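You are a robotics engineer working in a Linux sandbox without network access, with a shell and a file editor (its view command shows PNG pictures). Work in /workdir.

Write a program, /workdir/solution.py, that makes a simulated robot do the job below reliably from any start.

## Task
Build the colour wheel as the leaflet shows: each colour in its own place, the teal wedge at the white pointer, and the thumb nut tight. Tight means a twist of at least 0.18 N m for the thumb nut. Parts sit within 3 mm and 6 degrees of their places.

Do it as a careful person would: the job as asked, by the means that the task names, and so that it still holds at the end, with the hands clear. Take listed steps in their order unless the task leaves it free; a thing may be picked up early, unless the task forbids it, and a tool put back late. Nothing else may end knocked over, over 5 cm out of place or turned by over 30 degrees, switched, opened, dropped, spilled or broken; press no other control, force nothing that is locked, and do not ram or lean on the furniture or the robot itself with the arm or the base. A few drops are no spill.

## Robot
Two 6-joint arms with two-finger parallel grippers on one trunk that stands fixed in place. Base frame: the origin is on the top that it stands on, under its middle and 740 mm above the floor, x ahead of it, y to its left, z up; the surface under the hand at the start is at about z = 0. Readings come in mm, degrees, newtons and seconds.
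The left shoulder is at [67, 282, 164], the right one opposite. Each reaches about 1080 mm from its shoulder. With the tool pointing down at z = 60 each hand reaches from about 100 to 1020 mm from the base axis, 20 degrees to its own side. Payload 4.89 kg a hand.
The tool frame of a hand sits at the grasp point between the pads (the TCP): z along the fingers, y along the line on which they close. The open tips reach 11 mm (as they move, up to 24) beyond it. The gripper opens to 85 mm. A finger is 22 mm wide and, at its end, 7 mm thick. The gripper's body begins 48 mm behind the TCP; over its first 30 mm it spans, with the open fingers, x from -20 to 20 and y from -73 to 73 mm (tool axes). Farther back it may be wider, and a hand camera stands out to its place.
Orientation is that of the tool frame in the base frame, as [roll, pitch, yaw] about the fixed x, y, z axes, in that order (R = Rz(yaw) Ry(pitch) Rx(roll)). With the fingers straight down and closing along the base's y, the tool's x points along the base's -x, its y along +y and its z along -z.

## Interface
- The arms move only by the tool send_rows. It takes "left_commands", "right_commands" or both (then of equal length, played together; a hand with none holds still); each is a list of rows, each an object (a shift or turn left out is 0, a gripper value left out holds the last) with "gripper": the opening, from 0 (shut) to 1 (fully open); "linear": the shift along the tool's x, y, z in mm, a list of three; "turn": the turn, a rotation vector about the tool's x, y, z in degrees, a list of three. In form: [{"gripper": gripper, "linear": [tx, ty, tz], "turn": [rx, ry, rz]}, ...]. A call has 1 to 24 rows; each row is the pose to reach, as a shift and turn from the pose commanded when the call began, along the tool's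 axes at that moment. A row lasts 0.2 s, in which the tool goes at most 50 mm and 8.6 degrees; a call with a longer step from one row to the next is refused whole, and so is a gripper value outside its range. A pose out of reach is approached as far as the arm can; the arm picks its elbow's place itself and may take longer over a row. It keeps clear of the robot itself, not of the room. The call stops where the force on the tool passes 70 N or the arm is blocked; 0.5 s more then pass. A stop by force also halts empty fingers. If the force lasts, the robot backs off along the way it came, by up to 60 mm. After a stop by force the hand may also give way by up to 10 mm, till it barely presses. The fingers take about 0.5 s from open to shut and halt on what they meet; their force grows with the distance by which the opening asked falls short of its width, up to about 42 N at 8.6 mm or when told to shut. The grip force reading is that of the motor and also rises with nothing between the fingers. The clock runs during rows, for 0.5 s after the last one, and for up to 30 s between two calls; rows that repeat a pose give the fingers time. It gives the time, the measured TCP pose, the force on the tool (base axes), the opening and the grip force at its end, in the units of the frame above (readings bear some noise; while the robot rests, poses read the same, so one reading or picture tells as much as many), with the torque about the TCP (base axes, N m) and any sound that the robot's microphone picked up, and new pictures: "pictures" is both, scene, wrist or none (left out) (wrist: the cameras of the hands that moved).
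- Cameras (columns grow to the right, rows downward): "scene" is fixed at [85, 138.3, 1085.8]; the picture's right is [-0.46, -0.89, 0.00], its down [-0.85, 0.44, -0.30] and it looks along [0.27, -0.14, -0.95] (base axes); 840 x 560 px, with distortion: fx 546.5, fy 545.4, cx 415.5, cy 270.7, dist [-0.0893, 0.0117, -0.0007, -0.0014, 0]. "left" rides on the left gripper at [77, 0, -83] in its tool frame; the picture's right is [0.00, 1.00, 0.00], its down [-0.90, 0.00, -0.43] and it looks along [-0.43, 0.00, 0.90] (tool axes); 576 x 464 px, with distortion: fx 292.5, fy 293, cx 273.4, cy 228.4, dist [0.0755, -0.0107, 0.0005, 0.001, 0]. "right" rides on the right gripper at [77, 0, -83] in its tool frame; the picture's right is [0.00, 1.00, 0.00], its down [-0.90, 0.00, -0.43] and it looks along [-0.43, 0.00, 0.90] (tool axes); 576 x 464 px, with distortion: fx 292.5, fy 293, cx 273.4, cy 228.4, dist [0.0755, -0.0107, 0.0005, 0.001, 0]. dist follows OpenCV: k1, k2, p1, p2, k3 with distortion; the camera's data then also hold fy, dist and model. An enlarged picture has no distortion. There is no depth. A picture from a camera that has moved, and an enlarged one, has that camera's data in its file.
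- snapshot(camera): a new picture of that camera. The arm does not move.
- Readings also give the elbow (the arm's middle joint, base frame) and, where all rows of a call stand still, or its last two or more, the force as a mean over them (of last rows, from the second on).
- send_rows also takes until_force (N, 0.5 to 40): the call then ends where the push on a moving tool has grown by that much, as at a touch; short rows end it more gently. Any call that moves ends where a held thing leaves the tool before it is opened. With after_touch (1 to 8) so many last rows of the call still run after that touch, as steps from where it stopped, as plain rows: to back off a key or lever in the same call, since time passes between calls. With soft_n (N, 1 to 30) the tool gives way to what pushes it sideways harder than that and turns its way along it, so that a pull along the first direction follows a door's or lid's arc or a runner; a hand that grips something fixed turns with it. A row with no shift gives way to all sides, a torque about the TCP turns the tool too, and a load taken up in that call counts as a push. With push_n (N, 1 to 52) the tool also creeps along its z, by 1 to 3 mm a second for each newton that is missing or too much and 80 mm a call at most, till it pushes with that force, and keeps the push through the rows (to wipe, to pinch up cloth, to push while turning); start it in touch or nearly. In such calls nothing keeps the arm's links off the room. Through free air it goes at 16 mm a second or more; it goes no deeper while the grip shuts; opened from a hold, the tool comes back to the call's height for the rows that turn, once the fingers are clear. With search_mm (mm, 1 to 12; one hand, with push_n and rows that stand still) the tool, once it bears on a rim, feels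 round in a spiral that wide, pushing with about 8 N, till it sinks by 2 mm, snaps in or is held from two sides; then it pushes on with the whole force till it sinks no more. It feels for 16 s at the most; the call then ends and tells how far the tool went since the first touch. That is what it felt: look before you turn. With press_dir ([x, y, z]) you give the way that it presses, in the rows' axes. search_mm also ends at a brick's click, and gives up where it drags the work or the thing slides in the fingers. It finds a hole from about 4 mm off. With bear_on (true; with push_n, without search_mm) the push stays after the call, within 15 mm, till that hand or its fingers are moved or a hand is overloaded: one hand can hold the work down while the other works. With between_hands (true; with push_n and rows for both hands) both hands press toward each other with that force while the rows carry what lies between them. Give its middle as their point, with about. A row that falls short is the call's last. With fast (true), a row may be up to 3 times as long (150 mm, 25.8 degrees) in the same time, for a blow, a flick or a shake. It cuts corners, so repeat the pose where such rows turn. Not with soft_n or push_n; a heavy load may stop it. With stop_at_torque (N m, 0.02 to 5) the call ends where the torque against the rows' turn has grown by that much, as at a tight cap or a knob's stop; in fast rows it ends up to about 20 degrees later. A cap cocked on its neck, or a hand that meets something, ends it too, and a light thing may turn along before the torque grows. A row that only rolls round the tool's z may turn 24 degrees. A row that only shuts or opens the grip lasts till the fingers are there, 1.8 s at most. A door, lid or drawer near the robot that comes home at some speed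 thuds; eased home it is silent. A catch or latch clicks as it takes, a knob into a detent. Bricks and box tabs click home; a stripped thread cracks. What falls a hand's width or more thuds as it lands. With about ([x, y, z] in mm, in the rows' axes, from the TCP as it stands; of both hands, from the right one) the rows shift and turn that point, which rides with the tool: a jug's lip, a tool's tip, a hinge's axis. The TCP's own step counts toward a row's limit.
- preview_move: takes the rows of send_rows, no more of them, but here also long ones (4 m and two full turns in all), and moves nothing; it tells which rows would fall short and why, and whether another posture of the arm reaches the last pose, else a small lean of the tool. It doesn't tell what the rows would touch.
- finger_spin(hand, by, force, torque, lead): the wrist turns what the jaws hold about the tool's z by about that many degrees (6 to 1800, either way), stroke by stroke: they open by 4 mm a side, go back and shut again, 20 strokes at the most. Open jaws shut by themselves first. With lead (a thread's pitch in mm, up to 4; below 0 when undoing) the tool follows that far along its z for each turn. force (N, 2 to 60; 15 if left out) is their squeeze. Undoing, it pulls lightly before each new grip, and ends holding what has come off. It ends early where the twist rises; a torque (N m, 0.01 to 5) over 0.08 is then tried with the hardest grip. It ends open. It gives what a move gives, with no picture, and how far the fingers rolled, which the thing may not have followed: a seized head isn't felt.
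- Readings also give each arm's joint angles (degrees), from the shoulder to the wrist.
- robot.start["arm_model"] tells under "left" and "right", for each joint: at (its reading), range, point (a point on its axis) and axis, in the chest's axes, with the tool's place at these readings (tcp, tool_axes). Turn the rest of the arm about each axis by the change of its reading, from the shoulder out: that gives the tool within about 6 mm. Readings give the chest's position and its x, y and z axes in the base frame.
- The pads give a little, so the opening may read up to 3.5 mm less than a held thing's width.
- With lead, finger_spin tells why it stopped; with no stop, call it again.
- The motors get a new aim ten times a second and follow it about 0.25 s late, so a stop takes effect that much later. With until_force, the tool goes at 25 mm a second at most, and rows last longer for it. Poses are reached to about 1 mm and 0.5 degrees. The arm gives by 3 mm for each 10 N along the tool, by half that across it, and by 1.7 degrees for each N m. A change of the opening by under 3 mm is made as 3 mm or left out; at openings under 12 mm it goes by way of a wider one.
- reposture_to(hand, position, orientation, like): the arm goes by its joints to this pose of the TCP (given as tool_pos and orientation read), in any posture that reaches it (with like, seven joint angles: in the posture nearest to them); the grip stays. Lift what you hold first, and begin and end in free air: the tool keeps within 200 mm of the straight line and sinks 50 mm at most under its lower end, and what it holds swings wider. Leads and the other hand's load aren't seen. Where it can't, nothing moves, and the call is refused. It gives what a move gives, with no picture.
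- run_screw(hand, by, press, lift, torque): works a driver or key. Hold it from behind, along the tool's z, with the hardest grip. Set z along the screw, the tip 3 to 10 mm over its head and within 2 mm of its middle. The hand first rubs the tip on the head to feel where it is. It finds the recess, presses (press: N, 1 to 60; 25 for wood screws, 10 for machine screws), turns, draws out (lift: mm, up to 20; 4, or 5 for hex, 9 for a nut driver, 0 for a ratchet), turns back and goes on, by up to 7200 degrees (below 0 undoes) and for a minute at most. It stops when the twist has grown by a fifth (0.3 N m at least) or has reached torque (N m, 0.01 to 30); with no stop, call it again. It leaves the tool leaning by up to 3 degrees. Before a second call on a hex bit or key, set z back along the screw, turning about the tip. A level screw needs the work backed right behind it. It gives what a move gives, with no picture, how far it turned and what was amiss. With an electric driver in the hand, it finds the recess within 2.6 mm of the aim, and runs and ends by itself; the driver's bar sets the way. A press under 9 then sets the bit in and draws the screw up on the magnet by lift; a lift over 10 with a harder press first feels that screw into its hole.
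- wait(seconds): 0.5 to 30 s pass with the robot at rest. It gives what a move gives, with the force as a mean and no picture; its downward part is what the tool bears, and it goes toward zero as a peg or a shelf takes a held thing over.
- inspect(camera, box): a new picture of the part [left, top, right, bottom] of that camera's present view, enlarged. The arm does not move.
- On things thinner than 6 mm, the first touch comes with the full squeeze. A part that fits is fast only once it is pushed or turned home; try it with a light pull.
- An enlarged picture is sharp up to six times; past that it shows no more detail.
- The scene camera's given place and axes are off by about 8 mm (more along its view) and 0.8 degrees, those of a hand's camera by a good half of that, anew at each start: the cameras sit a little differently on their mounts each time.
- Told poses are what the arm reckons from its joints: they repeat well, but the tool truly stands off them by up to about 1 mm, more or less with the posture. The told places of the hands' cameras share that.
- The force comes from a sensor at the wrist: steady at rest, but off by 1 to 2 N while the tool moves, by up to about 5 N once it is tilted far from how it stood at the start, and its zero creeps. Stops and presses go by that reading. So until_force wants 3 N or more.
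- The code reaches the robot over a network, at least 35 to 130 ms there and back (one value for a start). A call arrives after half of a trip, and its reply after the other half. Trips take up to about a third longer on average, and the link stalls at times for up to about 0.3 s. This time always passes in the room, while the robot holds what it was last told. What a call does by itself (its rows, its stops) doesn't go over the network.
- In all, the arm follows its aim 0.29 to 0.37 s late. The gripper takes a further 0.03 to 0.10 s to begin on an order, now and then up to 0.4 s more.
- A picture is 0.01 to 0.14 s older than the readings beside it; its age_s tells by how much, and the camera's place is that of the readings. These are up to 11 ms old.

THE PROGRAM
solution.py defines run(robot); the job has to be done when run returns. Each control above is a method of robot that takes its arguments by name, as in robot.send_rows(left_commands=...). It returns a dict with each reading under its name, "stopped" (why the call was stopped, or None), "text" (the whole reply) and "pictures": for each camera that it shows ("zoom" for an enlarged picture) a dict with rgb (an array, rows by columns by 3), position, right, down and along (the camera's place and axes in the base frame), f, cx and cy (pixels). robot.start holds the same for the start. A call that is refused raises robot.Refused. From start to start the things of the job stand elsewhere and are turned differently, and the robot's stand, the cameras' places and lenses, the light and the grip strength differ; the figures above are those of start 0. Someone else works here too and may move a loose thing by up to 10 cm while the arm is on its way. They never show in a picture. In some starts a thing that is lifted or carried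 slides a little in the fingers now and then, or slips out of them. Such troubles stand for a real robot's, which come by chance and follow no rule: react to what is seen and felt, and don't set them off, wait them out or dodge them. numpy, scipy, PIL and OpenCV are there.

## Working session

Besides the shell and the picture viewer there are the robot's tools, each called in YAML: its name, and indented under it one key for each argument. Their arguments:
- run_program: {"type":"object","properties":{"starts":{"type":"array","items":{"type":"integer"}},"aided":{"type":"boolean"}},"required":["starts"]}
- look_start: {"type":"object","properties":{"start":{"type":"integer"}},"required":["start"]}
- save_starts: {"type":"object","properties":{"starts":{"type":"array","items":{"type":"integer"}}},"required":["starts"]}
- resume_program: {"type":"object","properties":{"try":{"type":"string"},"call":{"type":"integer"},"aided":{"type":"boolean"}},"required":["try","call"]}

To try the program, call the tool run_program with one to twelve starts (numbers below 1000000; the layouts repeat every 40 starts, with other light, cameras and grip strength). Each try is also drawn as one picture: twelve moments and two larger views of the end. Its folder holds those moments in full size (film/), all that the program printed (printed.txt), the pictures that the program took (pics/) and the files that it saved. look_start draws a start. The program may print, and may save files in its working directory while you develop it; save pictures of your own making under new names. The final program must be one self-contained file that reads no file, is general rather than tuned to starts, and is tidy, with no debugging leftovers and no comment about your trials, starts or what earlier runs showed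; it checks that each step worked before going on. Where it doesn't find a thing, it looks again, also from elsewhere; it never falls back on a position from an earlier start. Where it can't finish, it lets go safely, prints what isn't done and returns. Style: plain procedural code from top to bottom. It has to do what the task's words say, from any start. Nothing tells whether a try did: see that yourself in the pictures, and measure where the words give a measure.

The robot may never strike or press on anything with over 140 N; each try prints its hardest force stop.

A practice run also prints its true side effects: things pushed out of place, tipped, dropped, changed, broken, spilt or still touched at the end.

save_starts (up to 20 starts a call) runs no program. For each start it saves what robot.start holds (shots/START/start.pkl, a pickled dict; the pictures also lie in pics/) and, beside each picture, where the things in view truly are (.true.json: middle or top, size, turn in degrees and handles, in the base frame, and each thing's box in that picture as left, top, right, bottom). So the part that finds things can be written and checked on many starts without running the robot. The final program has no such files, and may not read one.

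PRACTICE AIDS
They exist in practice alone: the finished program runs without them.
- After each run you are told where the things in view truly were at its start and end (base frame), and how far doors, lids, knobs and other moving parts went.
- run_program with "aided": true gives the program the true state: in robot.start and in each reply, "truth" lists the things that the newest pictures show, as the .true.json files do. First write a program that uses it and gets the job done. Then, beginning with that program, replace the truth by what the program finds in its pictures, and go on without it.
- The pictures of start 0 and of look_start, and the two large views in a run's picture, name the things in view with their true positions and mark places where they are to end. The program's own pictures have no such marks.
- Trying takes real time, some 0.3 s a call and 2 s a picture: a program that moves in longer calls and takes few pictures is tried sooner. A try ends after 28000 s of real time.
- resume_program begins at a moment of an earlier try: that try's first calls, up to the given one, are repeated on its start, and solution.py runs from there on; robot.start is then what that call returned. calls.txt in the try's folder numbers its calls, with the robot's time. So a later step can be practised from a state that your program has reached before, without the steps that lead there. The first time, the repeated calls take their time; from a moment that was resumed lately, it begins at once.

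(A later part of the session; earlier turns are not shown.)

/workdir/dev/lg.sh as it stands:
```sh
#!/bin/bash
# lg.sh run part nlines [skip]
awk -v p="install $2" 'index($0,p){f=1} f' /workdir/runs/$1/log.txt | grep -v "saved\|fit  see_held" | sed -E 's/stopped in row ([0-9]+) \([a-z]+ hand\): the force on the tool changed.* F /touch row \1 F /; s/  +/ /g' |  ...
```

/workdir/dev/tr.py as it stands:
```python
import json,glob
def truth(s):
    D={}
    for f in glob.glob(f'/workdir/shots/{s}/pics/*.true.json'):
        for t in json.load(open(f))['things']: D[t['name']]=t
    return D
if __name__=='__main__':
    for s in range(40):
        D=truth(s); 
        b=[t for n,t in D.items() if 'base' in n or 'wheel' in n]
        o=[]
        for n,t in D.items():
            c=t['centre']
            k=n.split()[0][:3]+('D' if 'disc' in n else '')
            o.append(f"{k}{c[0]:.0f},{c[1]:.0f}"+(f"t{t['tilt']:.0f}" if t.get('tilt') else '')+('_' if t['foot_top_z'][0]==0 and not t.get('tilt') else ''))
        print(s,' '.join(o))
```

run_program:
  starts: [122,127,133,140,131,120,135,121,124,129,159,147]

```text
start 122: the program ran to its end; ended at 1257 s after 857 calls; force stops 0; side effects: none; picture: runs/024_start122/film.png
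truly, at the start (base frame, mm): teal wedge middle [183.0, -261.0, 16.0], turned 16.0 degrees; navy wedge middle [258.0, 229.0, 28.0], turned -65.0 degrees; plum wedge middle [358.0, -244.0, 28.0], turned -110.0 degrees; pink wedge middle [362.0, 230.0, 28.0], turned 90.0 degrees; red wedge middle [258.0, -150.0, 28.0], turned -80.0 degrees; coral wedge middle [458.0, 230.0, 28.0], turned -90.0 degrees; mustard wedge middle [358.0, -151.0, 28.0], turned -65.0 degrees; cream wedge middle [233.0, 343.0, 28.0], turned 81.0 degrees; brown wedge middle [462.0, -150.0, 28.0], turned 90.0 degrees; sage wedge middle [358.0, 325.0, 28.0], turned -80.0 degrees; white sample disc middle [355.0, 420.0, 23.0], turned -90.0 degrees; grey sample disc middle [268.0, 479.0, 19.0], turned -135.0 degrees; black sample disc middle [445.0, 420.0, 23.0], turned -90.0 degrees; gold sample disc middle [460.0, 325.0, 23.0], turned -90.0 degrees; hub plate middle [465.0, -260.0, 21.0], turned -90.0 degrees; steel washer middle [330.0, -345.0, 22.0], turned -90.0 degrees
truly, at the end (base frame, mm): teal wedge middle [418.0, 39.0, 51.0], turned -90.0 degrees; navy wedge middle [404.0, 2.0, 51.0], turned -126.0 degrees; plum wedge middle [373.0, -21.0, 51.0], turned -162.0 degrees; pink wedge middle [335.0, -21.0, 51.0], turned 162.0 degrees; red wedge middle [302.0, 2.0, 51.0], turned 126.0 degrees; coral wedge middle [290.0, 40.0, 51.0], turned 90.0 degrees; mustard wedge middle [303.0, 77.0, 51.0], turned 54.0 degrees; cream wedge middle [335.0, 99.0, 51.0], turned 18.0 degrees; brown wedge middle [373.0, 100.0, 51.0], turned -18.0 degrees; sage wedge middle [405.0, 76.0, 51.0], turned -54.0 degrees; white sample disc middle [450.0, 135.0, 47.0], turned -134.0 degrees; grey sample disc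 middle [450.0, -57.0, 47.0], turned 116.0 degrees; black sample disc middle [258.0, -57.0, 47.0], turned -171.0 degrees; gold sample disc middle [258.0, 135.0, 47.0], turned -137.0 degrees; hub plate middle [354.0, 39.0, 59.0], turned -54.0 degrees; thumb nut middle [354.0, 39.0, 85.0], turned 125.0 degrees
The wheel is built and the thumb nut is tight.

start 127: the program ran to its end; ended at 1288 s after 849 calls; force stops 0; side effects: none; picture: runs/024_start127/film.png
truly, at the start (base frame, mm): teal wedge middle [232.0, -286.0, 28.0], turned -179.0 degrees; navy wedge middle [170.0, 229.0, 20.0], turned -47.0 degrees; plum wedge middle [358.0, -244.0, 28.0], turned -110.0 degrees; pink wedge middle [362.0, 230.0, 28.0], turned 90.0 degrees; coral wedge middle [457.0, 230.0, 28.0], turned -90.0 degrees; mustard wedge middle [358.0, -151.0, 28.0], turned -65.0 degrees; cream wedge middle [186.0, 337.0, 21.0], turned -21.0 degrees; brown wedge middle [478.0, -147.0, 28.0], turned 12.0 degrees; sage wedge middle [357.0, 325.0, 28.0], turned -80.0 degrees; white sample disc middle [316.0, 484.0, 17.0], turned 117.0 degrees; grey sample disc middle [180.0, 429.0, 18.0], turned 94.0 degrees; black sample disc middle [445.0, 420.0, 23.0], turned -90.0 degrees; gold sample disc middle [460.0, 325.0, 23.0], turned -90.0 degrees; hub plate middle [465.0, -260.0, 21.0], turned -90.0 degrees; thumb nut middle [180.0, -396.0, 14.0], turned 178.0 degrees; light switch rocker middle [734.0, 400.0, 453.0], turned to 7.0 degrees (shut -7.0, open 7.0)
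truly, at the end (base frame, mm): teal wedge middle [416.0, 39.0, 51.0], turned -90.0 degrees; navy wedge middle [404.0, 2.0, 51.0], turned -126.0 degrees; plum wedge middle [373.0, -21.0, 51.0], turned -162.0 degrees; pink wedge middle [333.0, -21.0, 51.0], turned 162.0 degrees; red wedge middle [301.0, 2.0, 51.0], turned 126.0 degrees; coral wedge middle [290.0, 40.0, 51.0], turned 90.0 degrees; mustard wedge middle [303.0, 77.0, 51.0], turned 54.0 degrees; cream wedge middle [334.0, 100.0, 51.0], turned 18.0 degrees; brown wedge middle [373.0, 100.0, 51.0], turned -18.0 degrees; sage wedge middle [405.0, 77.0, 51.0], turned -53.0 degrees; white sample disc middle [449.0, 135.0, 47.0], turned 25.0 degrees; grey sample disc middle [450.0, -57.0, 47.0], turned -11.0 degrees; black sample disc middle [257.0, -56.0, 47.0], turned -169.0 degrees; gold sample disc middle [257.0, 136.0, 47.0], turned -118.0 degrees; hub plate middle [354.0, 40.0, 59.0], turned -57.0 degrees; steel washer middle [354.0, 39.0, 70.0], turned -38.0 degrees
truly, parts that move: light switch rocker turns from -7 (shut) to 7 (open) degrees: 7 at the start, 7 to 7 on the way, 7 at the end
The wheel is built and the thumb nut is tight.

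start 133: the program ran to its end; ended at 1228 s after 881 calls; force stops 0; side effects: none; picture: runs/024_start133/film.png
truly, at the start (base frame, mm): teal wedge middle [134.0, 100.0, 24.0], turned 46.0 degrees; navy wedge middle [144.0, 585.0, 25.0], turned 133.0 degrees; plum wedge middle [308.0, 106.0, 28.0], turned -110.0 degrees; pink wedge middle [312.0, 580.0, 28.0], turned 90.0 degrees; red wedge middle [165.0, 208.0, 28.0], turned 167.0 degrees; coral wedge middle [398.0, 579.0, 28.0], turned 90.0 degrees; mustard wedge middle [308.0, 199.0, 28.0], turned -65.0 degrees; brown wedge middle [421.0, 210.0, 28.0], turned 10.0 degrees; sage wedge middle [308.0, 675.0, 28.0], turned -80.0 degrees; white sample disc middle [305.0, 770.0, 23.0], turned -90.0 degrees; gold sample disc middle [410.0, 675.0, 23.0], turned -90.0 degrees; hub plate middle [415.0, 90.0, 21.0], turned -90.0 degrees; steel washer middle [280.0, 5.0, 22.0], turned -90.0 degrees; thumb nut middle [91.0, -48.0, 14.0], turned 74.0 degrees; colour leaflet middle [581.0, 390.0, 133.0], turned -90.0 degrees; colour wheel base middle [305.0, 390.0, 48.0], turned -90.0 degrees
truly, at the end (base frame, mm): teal wedge middle [368.0, 389.0, 51.0], turned -90.0 degrees; navy wedge middle [355.0, 352.0, 51.0], turned -126.0 degrees; plum wedge middle [324.0, 329.0, 51.0], turned -162.0 degrees; pink wedge middle [284.0, 329.0, 51.0], turned 162.0 degrees; red wedge middle [253.0, 352.0, 51.0], turned 126.0 degrees; coral wedge middle [240.0, 388.0, 51.0], turned 90.0 degrees; mustard wedge middle [252.0, 426.0, 51.0], turned 53.0 degrees; cream wedge middle [284.0, 450.0, 51.0], turned 19.0 degrees; brown wedge middle [324.0, 450.0, 51.0], turned -18.0 degrees; sage wedge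 middle [355.0, 427.0, 51.0], turned -54.0 degrees; white sample disc middle [399.0, 484.0, 47.0], turned -133.0 degrees; grey sample disc middle [400.0, 293.0, 47.0], turned -122.0 degrees; black sample disc middle [208.0, 293.0, 47.0], turned 11.0 degrees; gold sample disc middle [208.0, 484.0, 47.0], turned -66.0 degrees; hub plate middle [305.0, 389.0, 59.0], turned -29.0 degrees; thumb nut middle [304.0, 389.0, 85.0], turned 27.0 degrees
The wheel is built and the thumb nut is tight.

start 140: the program ran to its end; ended at 1227 s after 846 calls; force stops 0; side effects: none; picture: runs/024_start140/film.png
truly, at the start (base frame, mm): teal wedge middle [178.0, -256.0, 22.0], turned 138.0 degrees; navy wedge middle [172.0, 156.0, 22.0], turned -90.0 degrees; plum wedge middle [358.0, -244.0, 28.0], turned -110.0 degrees; pink wedge middle [362.0, 230.0, 28.0], turned 90.0 degrees; red wedge middle [258.0, -150.0, 28.0], turned -80.0 degrees; coral wedge middle [458.0, 230.0, 28.0], turned -90.0 degrees; mustard wedge middle [358.0, -151.0, 28.0], turned -65.0 degrees; cream wedge middle [258.0, 326.0, 28.0], turned -110.0 degrees; brown wedge middle [462.0, -150.0, 28.0], turned 90.0 degrees; sage wedge middle [358.0, 325.0, 28.0], turned -80.0 degrees; grey sample disc middle [277.0, 402.0, 23.0], turned 176.0 degrees; black sample disc middle [445.0, 420.0, 23.0], turned -90.0 degrees; gold sample disc middle [460.0, 325.0, 23.0], turned -90.0 degrees; hub plate middle [465.0, -260.0, 21.0], turned -90.0 degrees; steel washer middle [330.0, -345.0, 22.0], turned -90.0 degrees; thumb nut middle [227.0, -440.0, 14.0], turned -94.0 degrees
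truly, at the end (base frame, mm): teal wedge middle [418.0, 39.0, 51.0], turned -90.0 degrees; navy wedge middle [405.0, 2.0, 51.0], turned -126.0 degrees; plum wedge middle [373.0, -22.0, 51.0], turned -162.0 degrees; pink wedge middle [334.0, -22.0, 51.0], turned 162.0 degrees; red wedge middle [303.0, 2.0, 51.0], turned 126.0 degrees; coral wedge middle [291.0, 39.0, 51.0], turned 90.0 degrees; mustard wedge middle [302.0, 76.0, 51.0], turned 54.0 degrees; cream wedge middle [334.0, 98.0, 51.0], turned 18.0 degrees; brown wedge middle [373.0, 100.0, 51.0], turned -18.0 degrees; sage wedge middle [406.0, 76.0, 51.0], turned -54.0 degrees; white sample disc middle [449.0, 135.0, 47.0], turned -45.0 degrees; grey sample disc middle [450.0, -57.0, 47.0], turned 114.0 degrees; black sample disc middle [257.0, -58.0, 47.0], turned -163.0 degrees; gold sample disc middle [258.0, 135.0, 47.0], turned -134.0 degrees; hub plate middle [354.0, 38.0, 59.0], turned -51.0 degrees; steel washer middle [353.0, 38.0, 70.0], turned -40.0 degrees
The wheel is built and the thumb nut is tight.

start 131: the program ran to its end; ended at 1467 s after 1213 calls; force stops 0; side effects: none; picture: runs/024_start131/film.png
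truly, at the start (base frame, mm): teal wedge middle [173.0, -249.0, 22.0], turned -90.0 degrees; navy wedge middle [258.0, 229.0, 28.0], turned -65.0 degrees; plum wedge middle [358.0, -244.0, 28.0], turned -110.0 degrees; pink wedge middle [362.0, 230.0, 28.0], turned 90.0 degrees; red wedge middle [247.0, -144.0, 28.0], turned 169.0 degrees; coral wedge middle [458.0, 230.0, 28.0], turned -90.0 degrees; mustard wedge middle [358.0, -151.0, 28.0], turned -65.0 degrees; cream wedge middle [234.0, 339.0, 28.0], turned 144.0 degrees; brown wedge middle [462.0, -150.0, 28.0], turned 90.0 degrees; sage wedge middle [358.0, 325.0, 28.0], turned -80.0 degrees; white sample disc middle [355.0, 420.0, 23.0], turned -90.0 degrees; grey sample disc middle [233.0, 452.0, 23.0], turned 129.0 degrees; black sample disc middle [445.0, 420.0, 23.0], turned -90.0 degrees; gold sample disc middle [460.0, 325.0, 23.0], turned -90.0 degrees; hub plate middle [465.0, -260.0, 21.0], turned -90.0 degrees; steel washer middle [330.0, -345.0, 22.0], turned -90.0 degrees
truly, at the end (base frame, mm): teal wedge middle [417.0, 40.0, 52.0], turned -90.0 degrees; navy wedge middle [406.0, 2.0, 52.0], turned -126.0 degrees; plum wedge middle [375.0, -20.0, 52.0], turned -162.0 degrees; pink wedge middle [336.0, -20.0, 52.0], turned 162.0 degrees; red wedge middle [304.0, 3.0, 52.0], turned 126.0 degrees; coral wedge middle [292.0, 40.0, 52.0], turned 89.0 degrees; mustard wedge middle [303.0, 78.0, 52.0], turned 54.0 degrees; cream wedge middle [335.0, 101.0, 52.0], turned 18.0 degrees; brown wedge middle [375.0, 101.0, 52.0], turned -18.0 degrees; sage wedge middle [407.0, 78.0, 52.0], turned -54.0 degrees; white sample disc middle [451.0, 136.0, 47.0], turned -132.0 degrees; grey sample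 disc middle [451.0, -56.0, 47.0], turned 42.0 degrees; black sample disc middle [258.0, -56.0, 47.0], turned -159.0 degrees; gold sample disc middle [259.0, 136.0, 47.0], turned -135.0 degrees; hub plate middle [355.0, 41.0, 59.0], turned -45.0 degrees; steel washer middle [355.0, 41.0, 70.0], turned -36.0 degrees
Not done: thumb nut

start 120: the program ran to its end; ended at 1310 s after 860 calls; force stops 0; side effects: none; picture: runs/024_start120/film.png
truly, at the start (base frame, mm): teal wedge middle [167.0, -248.0, 16.0], turned -100.0 degrees; navy wedge middle [226.0, 247.0, 28.0], turned 128.0 degrees; plum wedge middle [358.0, -244.0, 28.0], turned -110.0 degrees; pink wedge middle [362.0, 230.0, 28.0], turned 90.0 degrees; red wedge middle [185.0, -154.0, 21.0], turned -174.0 degrees; coral wedge middle [458.0, 230.0, 28.0], turned -90.0 degrees; mustard wedge middle [358.0, -151.0, 28.0], turned -65.0 degrees; cream wedge middle [212.0, 347.0, 28.0], turned 95.0 degrees; brown wedge middle [462.0, -150.0, 28.0], turned 90.0 degrees; sage wedge middle [358.0, 325.0, 28.0], turned -80.0 degrees; white sample disc middle [316.0, 480.0, 18.0], turned 171.0 degrees; grey sample disc middle [194.0, 438.0, 18.0], turned -33.0 degrees; black sample disc middle [445.0, 420.0, 23.0], turned -90.0 degrees; gold sample disc middle [460.0, 325.0, 23.0], turned -90.0 degrees; hub plate middle [465.0, -260.0, 21.0], turned -90.0 degrees; steel washer middle [330.0, -345.0, 22.0], turned -90.0 degrees
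truly, at the end (base frame, mm): teal wedge middle [417.0, 42.0, 51.0], turned -90.0 degrees; navy wedge middle [405.0, 5.0, 51.0], turned -126.0 degrees; plum wedge middle [373.0, -18.0, 51.0], turned -162.0 degrees; red wedge middle [302.0, 6.0, 51.0], turned 126.0 degrees; coral wedge middle [291.0, 42.0, 51.0], turned 90.0 degrees; cream wedge middle [334.0, 103.0, 51.0], turned 18.0 degrees; brown wedge middle [373.0, 103.0, 51.0], turned -18.0 degrees; sage wedge middle [405.0, 79.0, 51.0], turned -54.0 degrees; white sample disc middle [449.0, 138.0, 47.0], turned 81.0 degrees; grey sample disc middle [450.0, -54.0, 47.0], turned -102.0 degrees; black sample disc middle [257.0, -53.0, 47.0], turned -162.0 degrees; colour wheel base middle [353.0, 42.0, 48.0], turned -90.0 degrees; colour work board middle [360.0, 40.0, 12.0], turned -90.0 degrees; colour leaflet middle [631.0, 40.0, 133.0], turned -90.0 degrees
The wheel is built and the thumb nut is tight.

start 135: the program ran to its end; ended at 1413 s after 960 calls; force stops 0; side effects: none; picture: runs/024_start135/film.png
truly, at the start (base frame, mm): teal wedge middle [155.0, -264.0, 16.0], turned -123.0 degrees; navy wedge middle [243.0, 195.0, 28.0], turned -60.0 degrees; plum wedge middle [358.0, -294.0, 28.0], turned -110.0 degrees; pink wedge middle [362.0, 180.0, 28.0], turned 90.0 degrees; red wedge middle [258.0, -200.0, 28.0], turned -80.0 degrees; coral wedge middle [457.0, 180.0, 28.0], turned -90.0 degrees; mustard wedge middle [358.0, -201.0, 28.0], turned -65.0 degrees; cream wedge middle [229.0, 287.0, 28.0], turned -107.0 degrees; brown wedge middle [463.0, -200.0, 28.0], turned 90.0 degrees; sage wedge middle [357.0, 275.0, 28.0], turned -80.0 degrees; white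 sample disc middle [315.0, 431.0, 18.0], turned 31.0 degrees; grey sample disc middle [207.0, 429.0, 19.0], turned 24.0 degrees; black sample disc middle [445.0, 370.0, 23.0], turned -90.0 degrees; gold sample disc middle [460.0, 275.0, 23.0], turned -90.0 degrees; hub plate middle [465.0, -310.0, 21.0], turned -90.0 degrees; steel washer middle [330.0, -395.0, 22.0], turned -90.0 degrees
truly, at the end (base frame, mm): teal wedge middle [417.0, -9.0, 51.0], turned -90.0 degrees; navy wedge middle [404.0, -46.0, 51.0], turned -126.0 degrees; red wedge middle [301.0, -46.0, 51.0], turned 126.0 degrees; coral wedge middle [289.0, -8.0, 51.0], turned 91.0 degrees; brown wedge middle [372.0, 52.0, 51.0], turned -18.0 degrees; sage wedge middle [405.0, 29.0, 51.0], turned -54.0 degrees; white sample disc middle [449.0, 88.0, 47.0], turned -57.0 degrees; grey sample disc middle [448.0, -104.0, 47.0], turned 106.0 degrees; black sample disc middle [256.0, -104.0, 47.0], turned -156.0 degrees; hub plate middle [352.0, -8.0, 59.0], turned -51.0 degrees; thumb nut middle [353.0, -8.0, 85.0], turned -109.0 degrees; colour wheel base middle [353.0, -8.0, 48.0], turned -90.0 degrees; colour work board middle [360.0, -10.0, 12.0], turned -90.0 degrees; colour leaflet middle [631.0, -10.0, 133.0], turned -90.0 degrees
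The wheel is built and the thumb nut is tight.

start 121: the program ran to its end; ended at 1144 s after 767 calls; force stops 0; side effects: none; picture: runs/024_start121/film.png
truly, at the start (base frame, mm): teal wedge middle [222.0, -265.0, 28.0], turned -25.0 degrees; navy wedge middle [169.0, 197.0, 16.0], turned -87.0 degrees; plum wedge middle [358.0, -244.0, 28.0], turned -110.0 degrees; pink wedge middle [362.0, 230.0, 28.0], turned 90.0 degrees; red wedge middle [181.0, -148.0, 22.0], turned 86.0 degrees; coral wedge middle [457.0, 230.0, 28.0], turned -90.0 degrees; mustard wedge middle [358.0, -151.0, 28.0], turned -65.0 degrees; cream wedge middle [165.0, 307.0, 16.0], turned -108.0 degrees; brown wedge middle [463.0, -150.0, 28.0], turned 90.0 degrees; sage wedge middle [272.0, 331.0, 28.0], turned 7.0 degrees; white sample disc middle [355.0, 420.0, 23.0], turned -90.0 degrees; grey sample disc middle [290.0, 460.0, 23.0], turned 168.0 degrees; black sample disc middle [445.0, 420.0, 23.0], turned -90.0 degrees; gold sample disc middle [460.0, 325.0, 23.0], turned -90.0 degrees; hub plate middle [465.0, -260.0, 21.0], turned -90.0 degrees; steel washer middle [330.0, -345.0, 22.0], turned -90.0 degrees
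truly, at the end (base frame, mm): teal wedge middle [417.0, 42.0, 51.0], turned -89.0 degrees; navy wedge middle [404.0, 5.0, 51.0], turned -126.0 degrees; plum wedge middle [373.0, -19.0, 51.0], turned -162.0 degrees; pink wedge middle [334.0, -20.0, 51.0], turned 163.0 degrees; red wedge middle [302.0, 3.0, 51.0], turned 126.0 degrees; coral wedge middle [289.0, 42.0, 51.0], turned 90.0 degrees; mustard wedge middle [302.0, 79.0, 51.0], turned 55.0 degrees; cream wedge middle [334.0, 101.0, 51.0], turned 18.0 degrees; brown wedge middle [373.0, 102.0, 51.0], turned -18.0 degrees; sage wedge middle [405.0, 80.0, 51.0], turned -54.0 degrees; white sample disc middle [449.0, 138.0, 47.0], turned -141.0 degrees; grey sample disc middle [450.0, -54.0, 47.0], turned 86.0 degrees; black sample disc middle [258.0, -54.0, 47.0], turned -164.0 degrees; gold sample disc middle [258.0, 137.0, 47.0], turned -128.0 degrees; hub plate middle [354.0, 42.0, 59.0], turned -54.0 degrees; steel washer middle [353.0, 41.0, 70.0], turned -37.0 degrees
The wheel is built and the thumb nut is tight.

start 124: the program ran to its end; ended at 1350 s after 855 calls; force stops 0; side effects: none; picture: runs/024_start124/film.png
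truly, at the start (base frame, mm): teal wedge middle [232.0, -281.0, 28.0], turned 75.0 degrees; navy wedge middle [175.0, 222.0, 19.0], turned -172.0 degrees; plum wedge middle [358.0, -244.0, 28.0], turned -110.0 degrees; pink wedge middle [362.0, 230.0, 28.0], turned 90.0 degrees; red wedge middle [215.0, -170.0, 28.0], turned 160.0 degrees; coral wedge middle [482.0, 255.0, 28.0], turned -90.0 degrees; mustard wedge middle [358.0, -151.0, 28.0], turned -65.0 degrees; cream wedge middle [164.0, 355.0, 16.0], turned -114.0 degrees; brown wedge middle [462.0, -150.0, 28.0], turned 90.0 degrees; sage wedge middle [358.0, 325.0, 28.0], turned -80.0 degrees; white sample disc middle [323.0, 479.0, 19.0], turned 176.0 degrees; grey sample disc middle [208.0, 454.0, 23.0], turned -89.0 degrees; black sample disc middle [445.0, 420.0, 23.0], turned -90.0 degrees; gold sample disc middle [460.0, 325.0, 23.0], turned -90.0 degrees; hub plate middle [465.0, -260.0, 21.0], turned -90.0 degrees; steel washer middle [330.0, -345.0, 22.0], turned -90.0 degrees
truly, at the end (base frame, mm): teal wedge middle [416.0, 42.0, 51.0], turned -90.0 degrees; navy wedge middle [403.0, 5.0, 51.0], turned -126.0 degrees; plum wedge middle [371.0, -18.0, 51.0], turned -162.0 degrees; pink wedge middle [331.0, -18.0, 51.0], turned 162.0 degrees; red wedge middle [300.0, 5.0, 51.0], turned 126.0 degrees; coral wedge middle [288.0, 44.0, 51.0], turned 90.0 degrees; mustard wedge middle [300.0, 81.0, 51.0], turned 54.0 degrees; cream wedge middle [333.0, 104.0, 51.0], turned 18.0 degrees; sage wedge middle [403.0, 81.0, 51.0], turned -54.0 degrees; white sample disc middle [448.0, 139.0, 47.0], turned 81.0 degrees; grey sample disc middle [448.0, -53.0, 47.0], turned -28.0 degrees; black sample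 disc middle [255.0, -53.0, 47.0], turned -154.0 degrees; gold sample disc middle [256.0, 139.0, 47.0], turned -133.0 degrees; colour wheel base middle [352.0, 43.0, 48.0], turned -90.0 degrees; colour work board middle [360.0, 40.0, 12.0], turned -90.0 degrees; colour leaflet middle [631.0, 40.0, 133.0], turned -90.0 degrees
The wheel is built and the thumb nut is tight.

start 129: the program ran to its end; ended at 1256 s after 812 calls; force stops 0; side effects: none; picture: runs/024_start129/film.png
truly, at the start (base frame, mm): teal wedge middle [161.0, -338.0, 16.0], turned -72.0 degrees; navy wedge middle [155.0, 127.0, 16.0], turned -166.0 degrees; plum wedge middle [358.0, -294.0, 28.0], turned -110.0 degrees; pink wedge middle [362.0, 180.0, 28.0], turned 90.0 degrees; red wedge middle [257.0, -212.0, 28.0], turned 163.0 degrees; coral wedge middle [458.0, 180.0, 28.0], turned -90.0 degrees; mustard wedge middle [358.0, -201.0, 28.0], turned -65.0 degrees; cream wedge middle [181.0, 319.0, 16.0], turned 13.0 degrees; brown wedge middle [462.0, -200.0, 28.0], turned 90.0 degrees; sage wedge middle [358.0, 275.0, 28.0], turned -80.0 degrees; white sample disc middle [195.0, 391.0, 19.0], turned 99.0 degrees; grey sample disc middle [270.0, 342.0, 23.0], turned -33.0 degrees; black sample disc middle [315.0, 431.0, 18.0], turned -8.0 degrees; gold sample disc middle [460.0, 275.0, 23.0], turned -90.0 degrees; hub plate middle [465.0, -310.0, 21.0], turned -90.0 degrees; steel washer middle [330.0, -395.0, 22.0], turned -90.0 degrees
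truly, at the end (base frame, mm): teal wedge middle [417.0, -9.0, 51.0], turned -90.0 degrees; navy wedge middle [405.0, -47.0, 51.0], turned -126.0 degrees; plum wedge middle [374.0, -69.0, 51.0], turned -162.0 degrees; pink wedge middle [334.0, -70.0, 51.0], turned 162.0 degrees; red wedge middle [303.0, -46.0, 51.0], turned 126.0 degrees; coral wedge middle [290.0, -9.0, 51.0], turned 89.0 degrees; sage wedge middle [406.0, 28.0, 51.0], turned -54.0 degrees; grey sample disc middle [450.0, -106.0, 47.0], turned -89.0 degrees; black sample disc middle [258.0, -105.0, 47.0], turned -130.0 degrees; gold sample disc middle [258.0, 87.0, 47.0], turned -124.0 degrees; hub plate middle [354.0, -9.0, 59.0], turned -44.0 degrees; thumb nut middle [354.0, -9.0, 85.0], turned -32.0 degrees; colour wheel base middle [354.0, -9.0, 48.0], turned -90.0 degrees; colour work board middle [360.0, -10.0, 12.0], turned -90.0 degrees; colour leaflet middle [643.0, -7.0, 133.0], turned -92.0 degrees
The wheel is built and the thumb nut is tight.

start 159: the program ran to its end; ended at 1268 s after 890 calls; force stops 0; side effects: none; picture: runs/024_start159/film.png
truly, at the start (base frame, mm): teal wedge middle [155.0, -304.0, 16.0], turned -19.0 degrees; navy wedge middle [270.0, 266.0, 28.0], turned 3.0 degrees; plum wedge middle [358.0, -244.0, 28.0], turned -110.0 degrees; pink wedge middle [362.0, 230.0, 28.0], turned 90.0 degrees; red wedge middle [158.0, -194.0, 16.0], turned 176.0 degrees; coral wedge middle [458.0, 230.0, 28.0], turned -90.0 degrees; mustard wedge middle [358.0, -151.0, 28.0], turned -65.0 degrees; cream wedge middle [165.0, 336.0, 16.0], turned -67.0 degrees; brown wedge middle [462.0, -150.0, 28.0], turned 90.0 degrees; sage wedge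 middle [358.0, 325.0, 28.0], turned -80.0 degrees; white sample disc middle [245.0, 484.0, 17.0], turned 153.0 degrees; grey sample disc middle [214.0, 413.0, 23.0], turned -60.0 degrees; black sample disc middle [445.0, 420.0, 23.0], turned -90.0 degrees; gold sample disc middle [318.0, 445.0, 23.0], turned -15.0 degrees; hub plate middle [465.0, -260.0, 21.0], turned -90.0 degrees; steel washer middle [330.0, -345.0, 22.0], turned -90.0 degrees
truly, at the end (base frame, mm): teal wedge middle [418.0, 39.0, 51.0], turned -90.0 degrees; navy wedge middle [405.0, 2.0, 51.0], turned -126.0 degrees; plum wedge middle [374.0, -22.0, 51.0], turned -162.0 degrees; pink wedge middle [334.0, -21.0, 51.0], turned 163.0 degrees; red wedge middle [302.0, 2.0, 51.0], turned 126.0 degrees; coral wedge middle [290.0, 40.0, 51.0], turned 90.0 degrees; mustard wedge middle [303.0, 77.0, 51.0], turned 54.0 degrees; cream wedge middle [334.0, 100.0, 51.0], turned 18.0 degrees; brown wedge middle [374.0, 100.0, 51.0], turned -17.0 degrees; sage wedge middle [406.0, 76.0, 51.0], turned -54.0 degrees; white sample disc middle [450.0, 135.0, 47.0], turned 148.0 degrees; grey sample disc middle [450.0, -57.0, 47.0], turned 15.0 degrees; black sample disc middle [258.0, -57.0, 47.0], turned -165.0 degrees; gold sample disc middle [258.0, 135.0, 47.0], turned 9.0 degrees; hub plate middle [354.0, 39.0, 59.0], turned -48.0 degrees; steel washer middle [354.0, 39.0, 70.0], turned -30.0 degrees
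The wheel is built and the thumb nut is tight.

start 147: the program ran to its end; ended at 1306 s after 885 calls; force stops 0; side effects: none; picture: runs/024_start147/film.png
truly, at the start (base frame, mm): teal wedge middle [264.0, -160.0, 28.0], turned -85.0 degrees; navy wedge middle [161.0, 301.0, 16.0], turned -147.0 degrees; plum wedge middle [358.0, -144.0, 28.0], turned -110.0 degrees; pink wedge middle [362.0, 330.0, 28.0], turned 90.0 degrees; red wedge middle [172.0, -98.0, 21.0], turned 96.0 degrees; coral wedge middle [458.0, 330.0, 28.0], turned -90.0 degrees; mustard wedge middle [358.0, -51.0, 28.0], turned -65.0 degrees; cream wedge middle [217.0, 446.0, 28.0], turned 1.0 degrees; brown wedge middle [462.0, -50.0, 28.0], turned 90.0 degrees; sage wedge middle [358.0, 425.0, 28.0], turned -80.0 degrees; white sample disc middle [355.0, 520.0, 23.0], turned -90.0 degrees; grey sample disc middle [198.0, 582.0, 17.0], turned -77.0 degrees; black sample disc middle [301.0, 531.0, 23.0], turned -163.0 degrees; gold sample disc middle [460.0, 425.0, 23.0], turned -90.0 degrees; hub plate middle [465.0, -160.0, 21.0], turned -90.0 degrees; steel washer middle [330.0, -245.0, 22.0], turned -90.0 degrees
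truly, at the end (base frame, mm): teal wedge middle [417.0, 141.0, 51.0], turned -91.0 degrees; navy wedge middle [405.0, 103.0, 51.0], turned -126.0 degrees; plum wedge middle [373.0, 80.0, 51.0], turned -161.0 degrees; pink wedge middle [333.0, 81.0, 51.0], turned 162.0 degrees; red wedge middle [302.0, 104.0, 51.0], turned 126.0 degrees; coral wedge middle [291.0, 142.0, 51.0], turned 90.0 degrees; mustard wedge middle [302.0, 179.0, 51.0], turned 54.0 degrees; cream wedge middle [334.0, 202.0, 51.0], turned 18.0 degrees; brown wedge middle [374.0, 202.0, 51.0], turned -18.0 degrees; sage wedge middle [405.0, 179.0, 51.0], turned -54.0 degrees; white sample disc middle [449.0, 237.0, 47.0], turned -139.0 degrees; grey sample disc middle [449.0, 46.0, 47.0], turned 156.0 degrees; black sample disc middle [257.0, 46.0, 47.0], turned 104.0 degrees; gold sample disc middle [258.0, 238.0, 47.0], turned -115.0 degrees; hub plate middle [354.0, 141.0, 59.0], turned -60.0 degrees; steel washer middle [354.0, 140.0, 70.0], turned -51.0 degrees
The wheel is built and the thumb nut is tight.
```

View /workdir/runs/024_start129/film.png

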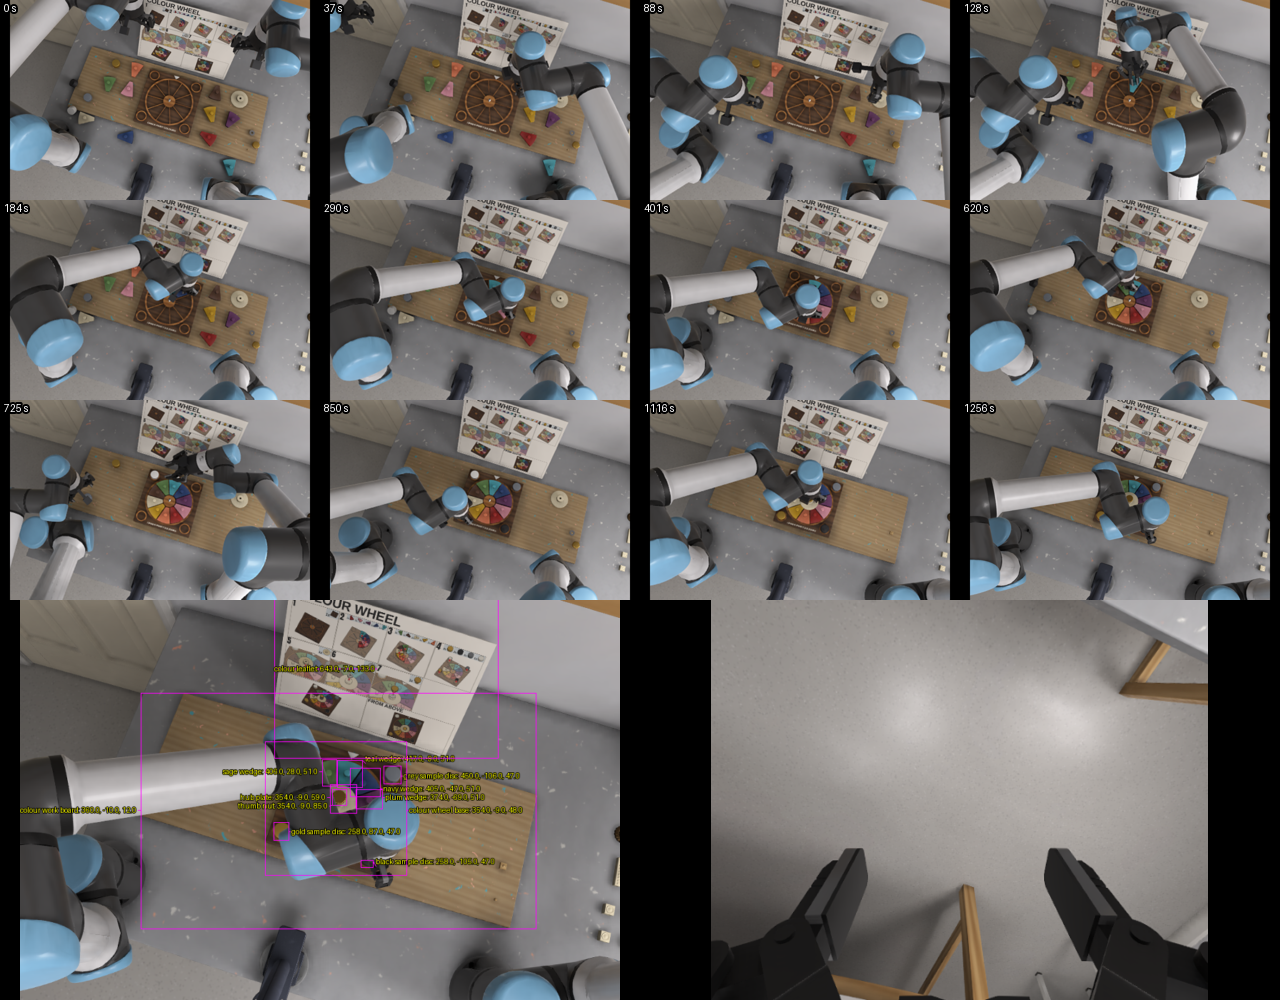

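```bash
cd /workdir/dev; W=260 ./lg.sh 024_start131 thumb 400 | grep -v "detect\|spot\|plan_grasp plan" | head -30; echo; echo == 129; grep -v "saved\|fit \|detect\|spot\|home_in\|tz \|touch\|= feel\|the force on the tool changed\|install\|take \|put_in\|plan_grasp" ../runs/024_start129/log.txt | cut -c1-250
```

```text
 744 910.5 install thumb nut
 748 914.9 = plan_grasp None 
 752 918.8 = plan_grasp None 
 756 923.1 = plan_grasp None 
 760 927.5 = plan_grasp None 
 764 934.6 = plan_grasp None 
 811 985.1 = plan_grasp None 
 815 988.3 = plan_grasp None 
 819 995.3 = plan_grasp None 
 823 999.3 = plan_grasp None 
 827 1003.6 = plan_grasp None 
 917 1106.8 = plan_grasp None 
 921 1110.9 = plan_grasp None 
 925 1114.5 = plan_grasp None 
 930 1124.7 = plan_grasp None 
 930 1124.7 = install None cpu42.1
 930 1124.7 review [thumb nut]
 934 1130.8 fit 194 see_wheel wheel s0.75 d [ 0.01 0.82 -0.13] r [ 0. -0. 0.3]
 934 1130.8 = review None 
 934 1130.8 install thumb nut
 938 1134.6 = plan_grasp None 
 942 1138.4 = plan_grasp None 
 948 1146.4 = plan_grasp None 
 952 1152.7 = plan_grasp None 
 956 1160.1 = plan_grasp None 
1003 1209.0 = plan_grasp None 
1007 1214.0 = plan_grasp None 
1011 1217.8 = plan_grasp None 
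1015 1223.4 = plan_grasp None 
1019 1227.4 = plan_grasp None 

== 129
   0    0.0 locate_wheel
   4    3.4  = locate_wheel True 
   4    3.4 calibrate left
  22   24.5  = calibrate None cpu1.5
  22   24.5 calibrate right
  42   54.7  = calibrate None cpu1.4
  42   54.7 survey
  74  103.6  = survey None cpu23.3
 467  644.1 review [teal wedge, navy wedge, plum wedge, pink wedge, red wedge, coral wedg
 471  647.5  = review None 
 625  865.0 review [white disc, grey disc, black disc, gold disc]
 629  868.5   = shows_seated False 
 629  868.5  in_seat gold disc
 645  882.7   = in_seat True cpu1.1
 645  882.7  = review None cpu1.6
 685  936.4 review [hub plate]
 689  939.6  = review None 
 723  981.6 review [washer]
 727  984.8  = review None 
 764 1050.8  tighten left nut[354.8  -9.4  93.1]t1 s0.78 c[-11.   6.  28.]
 765 1050.8   ! finger_spin None | fingers rolled: 1060.0 strokes: 7 F [0.1, -0.1, -1.0] T [0.03, 0.03, -0.02] P [354.9, -8.9, 116.6] w 44.0
 770 1121.8    = twist False 
 771 1121.8   ! finger_spin None | fingers rolled: 920.0 strokes: 6 F [0.0, -0.1, -0.6] T [0.03, 0.02, 0.02] P [355.1, -8.8, 112.8] w 44.0
 776 1188.7    = twist False 
 777 1188.7   ! finger_spin the twist at the wrist rose to the torque asked for | fingers rolled: 217.0 strokes: 4 F [-0.2, -0.2, -0.7] T [0.04, -0.01, 0.0] P [354.2, -8.0, 113.4] w 44.4
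 782 1228.1   = tighten True 
 788 1233.5 review [thumb nut]
 792 1236.6  = review None 
 792 1236.6 review [white disc, grey disc, black disc, gold disc]
 796 1241.6   = shows_seated False 
 796 1241.6  in_seat black disc
 812 1256.0   = in_seat True 
 812 1256.0  = review None cpu1.4
 812 1256.0 END cpu 74
```

```bash
cd /workdir/dev; ls ../runs/024_start129/film; cat > leaf.py <<'E'
import cv2,glob,sys,numpy as np
sift=cv2.SIFT_create()
def shift(a,b):
    (ka,da),(kb,db)=a,b
    m=[x for x,y in cv2.BFMatcher().knnMatch(da,db,k=2) if x.distance<0.6*y.distance]
    d=np.array([np.subtract(kb[x.trainIdx].pt,ka[x.queryIdx].pt) for x in m]).reshape(-1,2); n=np.linalg.norm(d,axis=1)
    return int((n<0.6).sum()),int(((n>1)&(n<30)).sum())
for r in sorted(glob.glob('/workdir/runs/'+sys.argv[1])):
    fs=sorted(glob.glob(r+'/film/*'))
    ims=[cv2.imread(f) for f in fs]; ims=[i for i in ims if i.shape==ims[0].shape]
    F=[]
    for im in ims:
        g=cv2.cvtColor(im,cv2.COLOR_BGR2GRAY); hsv=cv2.cvtColor(im,cv2.COLOR_BGR2HSV)
        white=((hsv[...,1]<40)&(g>np.percentile(g,90))).astype(np.uint8); white=cv2.morphologyEx(white,cv2.MORPH_CLOSE,np.ones((25,25)))
        white[200:]=0
        F.append(sift.detectAndCompute(g,white))
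    print(r[-12:],' '.join('%d/%d'%shift(F[0],f) for f in F[1:]))
E
python3 leaf.py '024_*'
```

```text
00_0s.png
01_37s.png
02_88s.png
03_128s.png
04_184s.png
05_290s.png
06_401s.png
07_620s.png
08_725s.png
09_850s.png
10_1116s.png
11_1256s.png
024_start120 5/2 40/0 32/0 57/1 65/2 111/1 57/1 97/1 50/2 102/1 167/1
024_start121 41/1 59/1 7/0 13/0 38/1 17/0 16/0 5/0 35/2 25/0 26/0
024_start122 64/1 70/0 80/0 26/0 22/0 60/0 24/0 69/0 51/0 48/0 39/0
024_start124 56/0 97/1 77/1 18/0 107/0 72/0 109/0 105/0 49/1 59/0 165/1
024_start127 2/0 3/0 4/0 9/1 4/1 5/0 5/1 12/1 5/1 1/0 6/1
024_start129 104/0 146/2 10/0 1/45 2/78 2/92 1/71 0/88 2/110 0/84 0/116
024_start131 43/2 77/0 12/0 66/1 33/0 39/0 1/0 74/1 37/0 80/1 49/1
024_start133 65/0 66/2 67/0 62/0 35/1 53/1 53/0 56/0 48/0 0/55 0/57
024_start135 65/1 93/2 35/2 44/2 33/1 49/1 51/0 85/0 92/1 75/1 128/0
024_start140 16/0 126/2 101/2 99/1 96/1 129/0 71/1 118/2 121/2 140/1 68/0
024_start147 0/0 63/2 28/2 38/4 34/3 33/1 21/1 27/2 26/3 51/2 15/0
024_start159 0/1 0/0 2/0 5/2 6/0 2/1 6/0 7/0 2/0 2/0 2/0
```

```bash
cd /workdir/dev; export OMP_NUM_THREADS=1 OPENBLAS_NUM_THREADS=1; python3 - <<'E'
from tr import truth
for s in range(40):
    t=truth(s).get('colour leaflet')
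    if t: print(s,t); break
import cv2,glob,numpy as np
fs=sorted(glob.glob('../runs/024_start129/film/*'))[3:5]+sorted(glob.glob('../runs/024_start133/film/*'))[9:11]
print(fs); ims=[cv2.imread(f) for f in fs]
cv2.imwrite('a.png',np.vstack([np.hstack(ims[:2]),np.hstack(ims[2:])]))
E
W=200 ./lg.sh 024_start129 teal 22 | grep -v "detect\|spot"; W=200 ./lg.sh 024_start133 thumb 60 | grep "plan_grasp\|put_\|touch\|short"
```

```text
18 {'name': 'colour leaflet', 'centre': [631.0, 240.0, 133.0], 'size': [420.0, 193.0, 265.0], 'yaw': -90.0, 'tilt': 0, 'foot_top_z': [0.0, 265.0], 'box': [-32, 263, 42, 360]}
['../runs/024_start129/film/03_128s.png', '../runs/024_start129/film/04_184s.png', '../runs/024_start133/film/09_863s.png', '../runs/024_start133/film/10_1091s.png']
 74 103.6 install teal wedge
 78 110.7 = plan_grasp plan(right cost 63 rest None w15 lean 38 U[ 16. 131. 42. 34. 109. -26.]) 
 78 110.7 take teal wedge plan(right cost 63 rest None w15 lean 38 U[ 16. 131. 42. 34. 109. -2
 82 115.7 fit 10 take wedge s0.78 d [0.22 0.28 0.2 ] r [ 0. -0. -0.]
 86 121.5 = take True 
 88 123.8 put_in right teal wedge
 92 128.2 fit 11 see_held wedge s0.37 d [ 1.96 -0.1 2.61] r [ 1.4 -2.9 0.1]
 94 129.7 fit 12 see_wheel wheel s0.86 d [-0.03 -0.51 -0.39] r [0.1 0. 0.1]
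 97 133.4 fit 13 see_held wedge s0.75 d [0.17 0.12 0.31] r [ 0.3 -0.3 -0. ]
 99 134.7 fit 14 see_wheel wheel s0.87 d [0.02 0.21 0.09] r [0.1 0. 0. ]
 101 140.5 home_in 2 [-0.02 -0.08 -0.28]
 102 140.5 ! send_rows touch row 10 F [-0.5, -0.3, 1.2] T [0.01, -0.13, -0.02] P [433.9, -3.1, 75.2] w 14.5
 103 144.6 = feel False 
 103 144.6 = put_in True 
 107 148.6 fit 15 see_wheel wheel s0.86 d [ 0.11 -0.29 -0.16] r [0. 0. 0.]
 109 149.9 fit 16 shows_seated wedge s0.67 d [-0.77 -0.19 0.05] r [-0. 0.1 0.2]
 109 149.9 = install None cpu2.5
 109 149.9 install navy wedge
 757 930.1 = plan_grasp plan(right cost 312 rest 90 w18 lean 130 U[ 46. 298. 37. 45. 66. 22.]) cpu1.2
 769 946.5 put_down right nut[ 90.1 -47.8 14. ]t180 s0.79 c[-5. 5. 28.] 90
 775 952.4 ! send_rows touch row 14 F [0.2, 0.6, -2.2] T [-0.03, -0.24, 0.01] P [316.7, 79.3, 39.9] w 16.8
 778 959.5 = put_down None 
 786 971.7 = plan_grasp plan(left cost 167 rest 0 w30 lean 38 U[-10. 348. 36. 44. 60. -27.]) 
 796 983.7 put_down left nut[336. 94.2 27.2]t92 s0.74 c[-41. 13. 29.] 0
 802 990.5 ! send_rows touch row 15 F [-1.0, -1.5, 4.0] T [0.53, 0.1, 0.03] P [333.2, 99.6, 54.1] w 28.8
 805 997.8 = put_down None 
 809 1001.6 = plan_grasp plan(left cost 10 rest None w30 lean 0 U[-32. 410. 50. 0. 90. 87.]) 
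 819 1013.4 put_in left thumb nut
 832 1025.3 ! send_rows touch row 7 F [-0.3, -0.4, 0.9] T [0.01, -0.01, -0.03] P [304.6, 388.8, 117.8] w 30.0
 833 1028.3 = put_in True 
```

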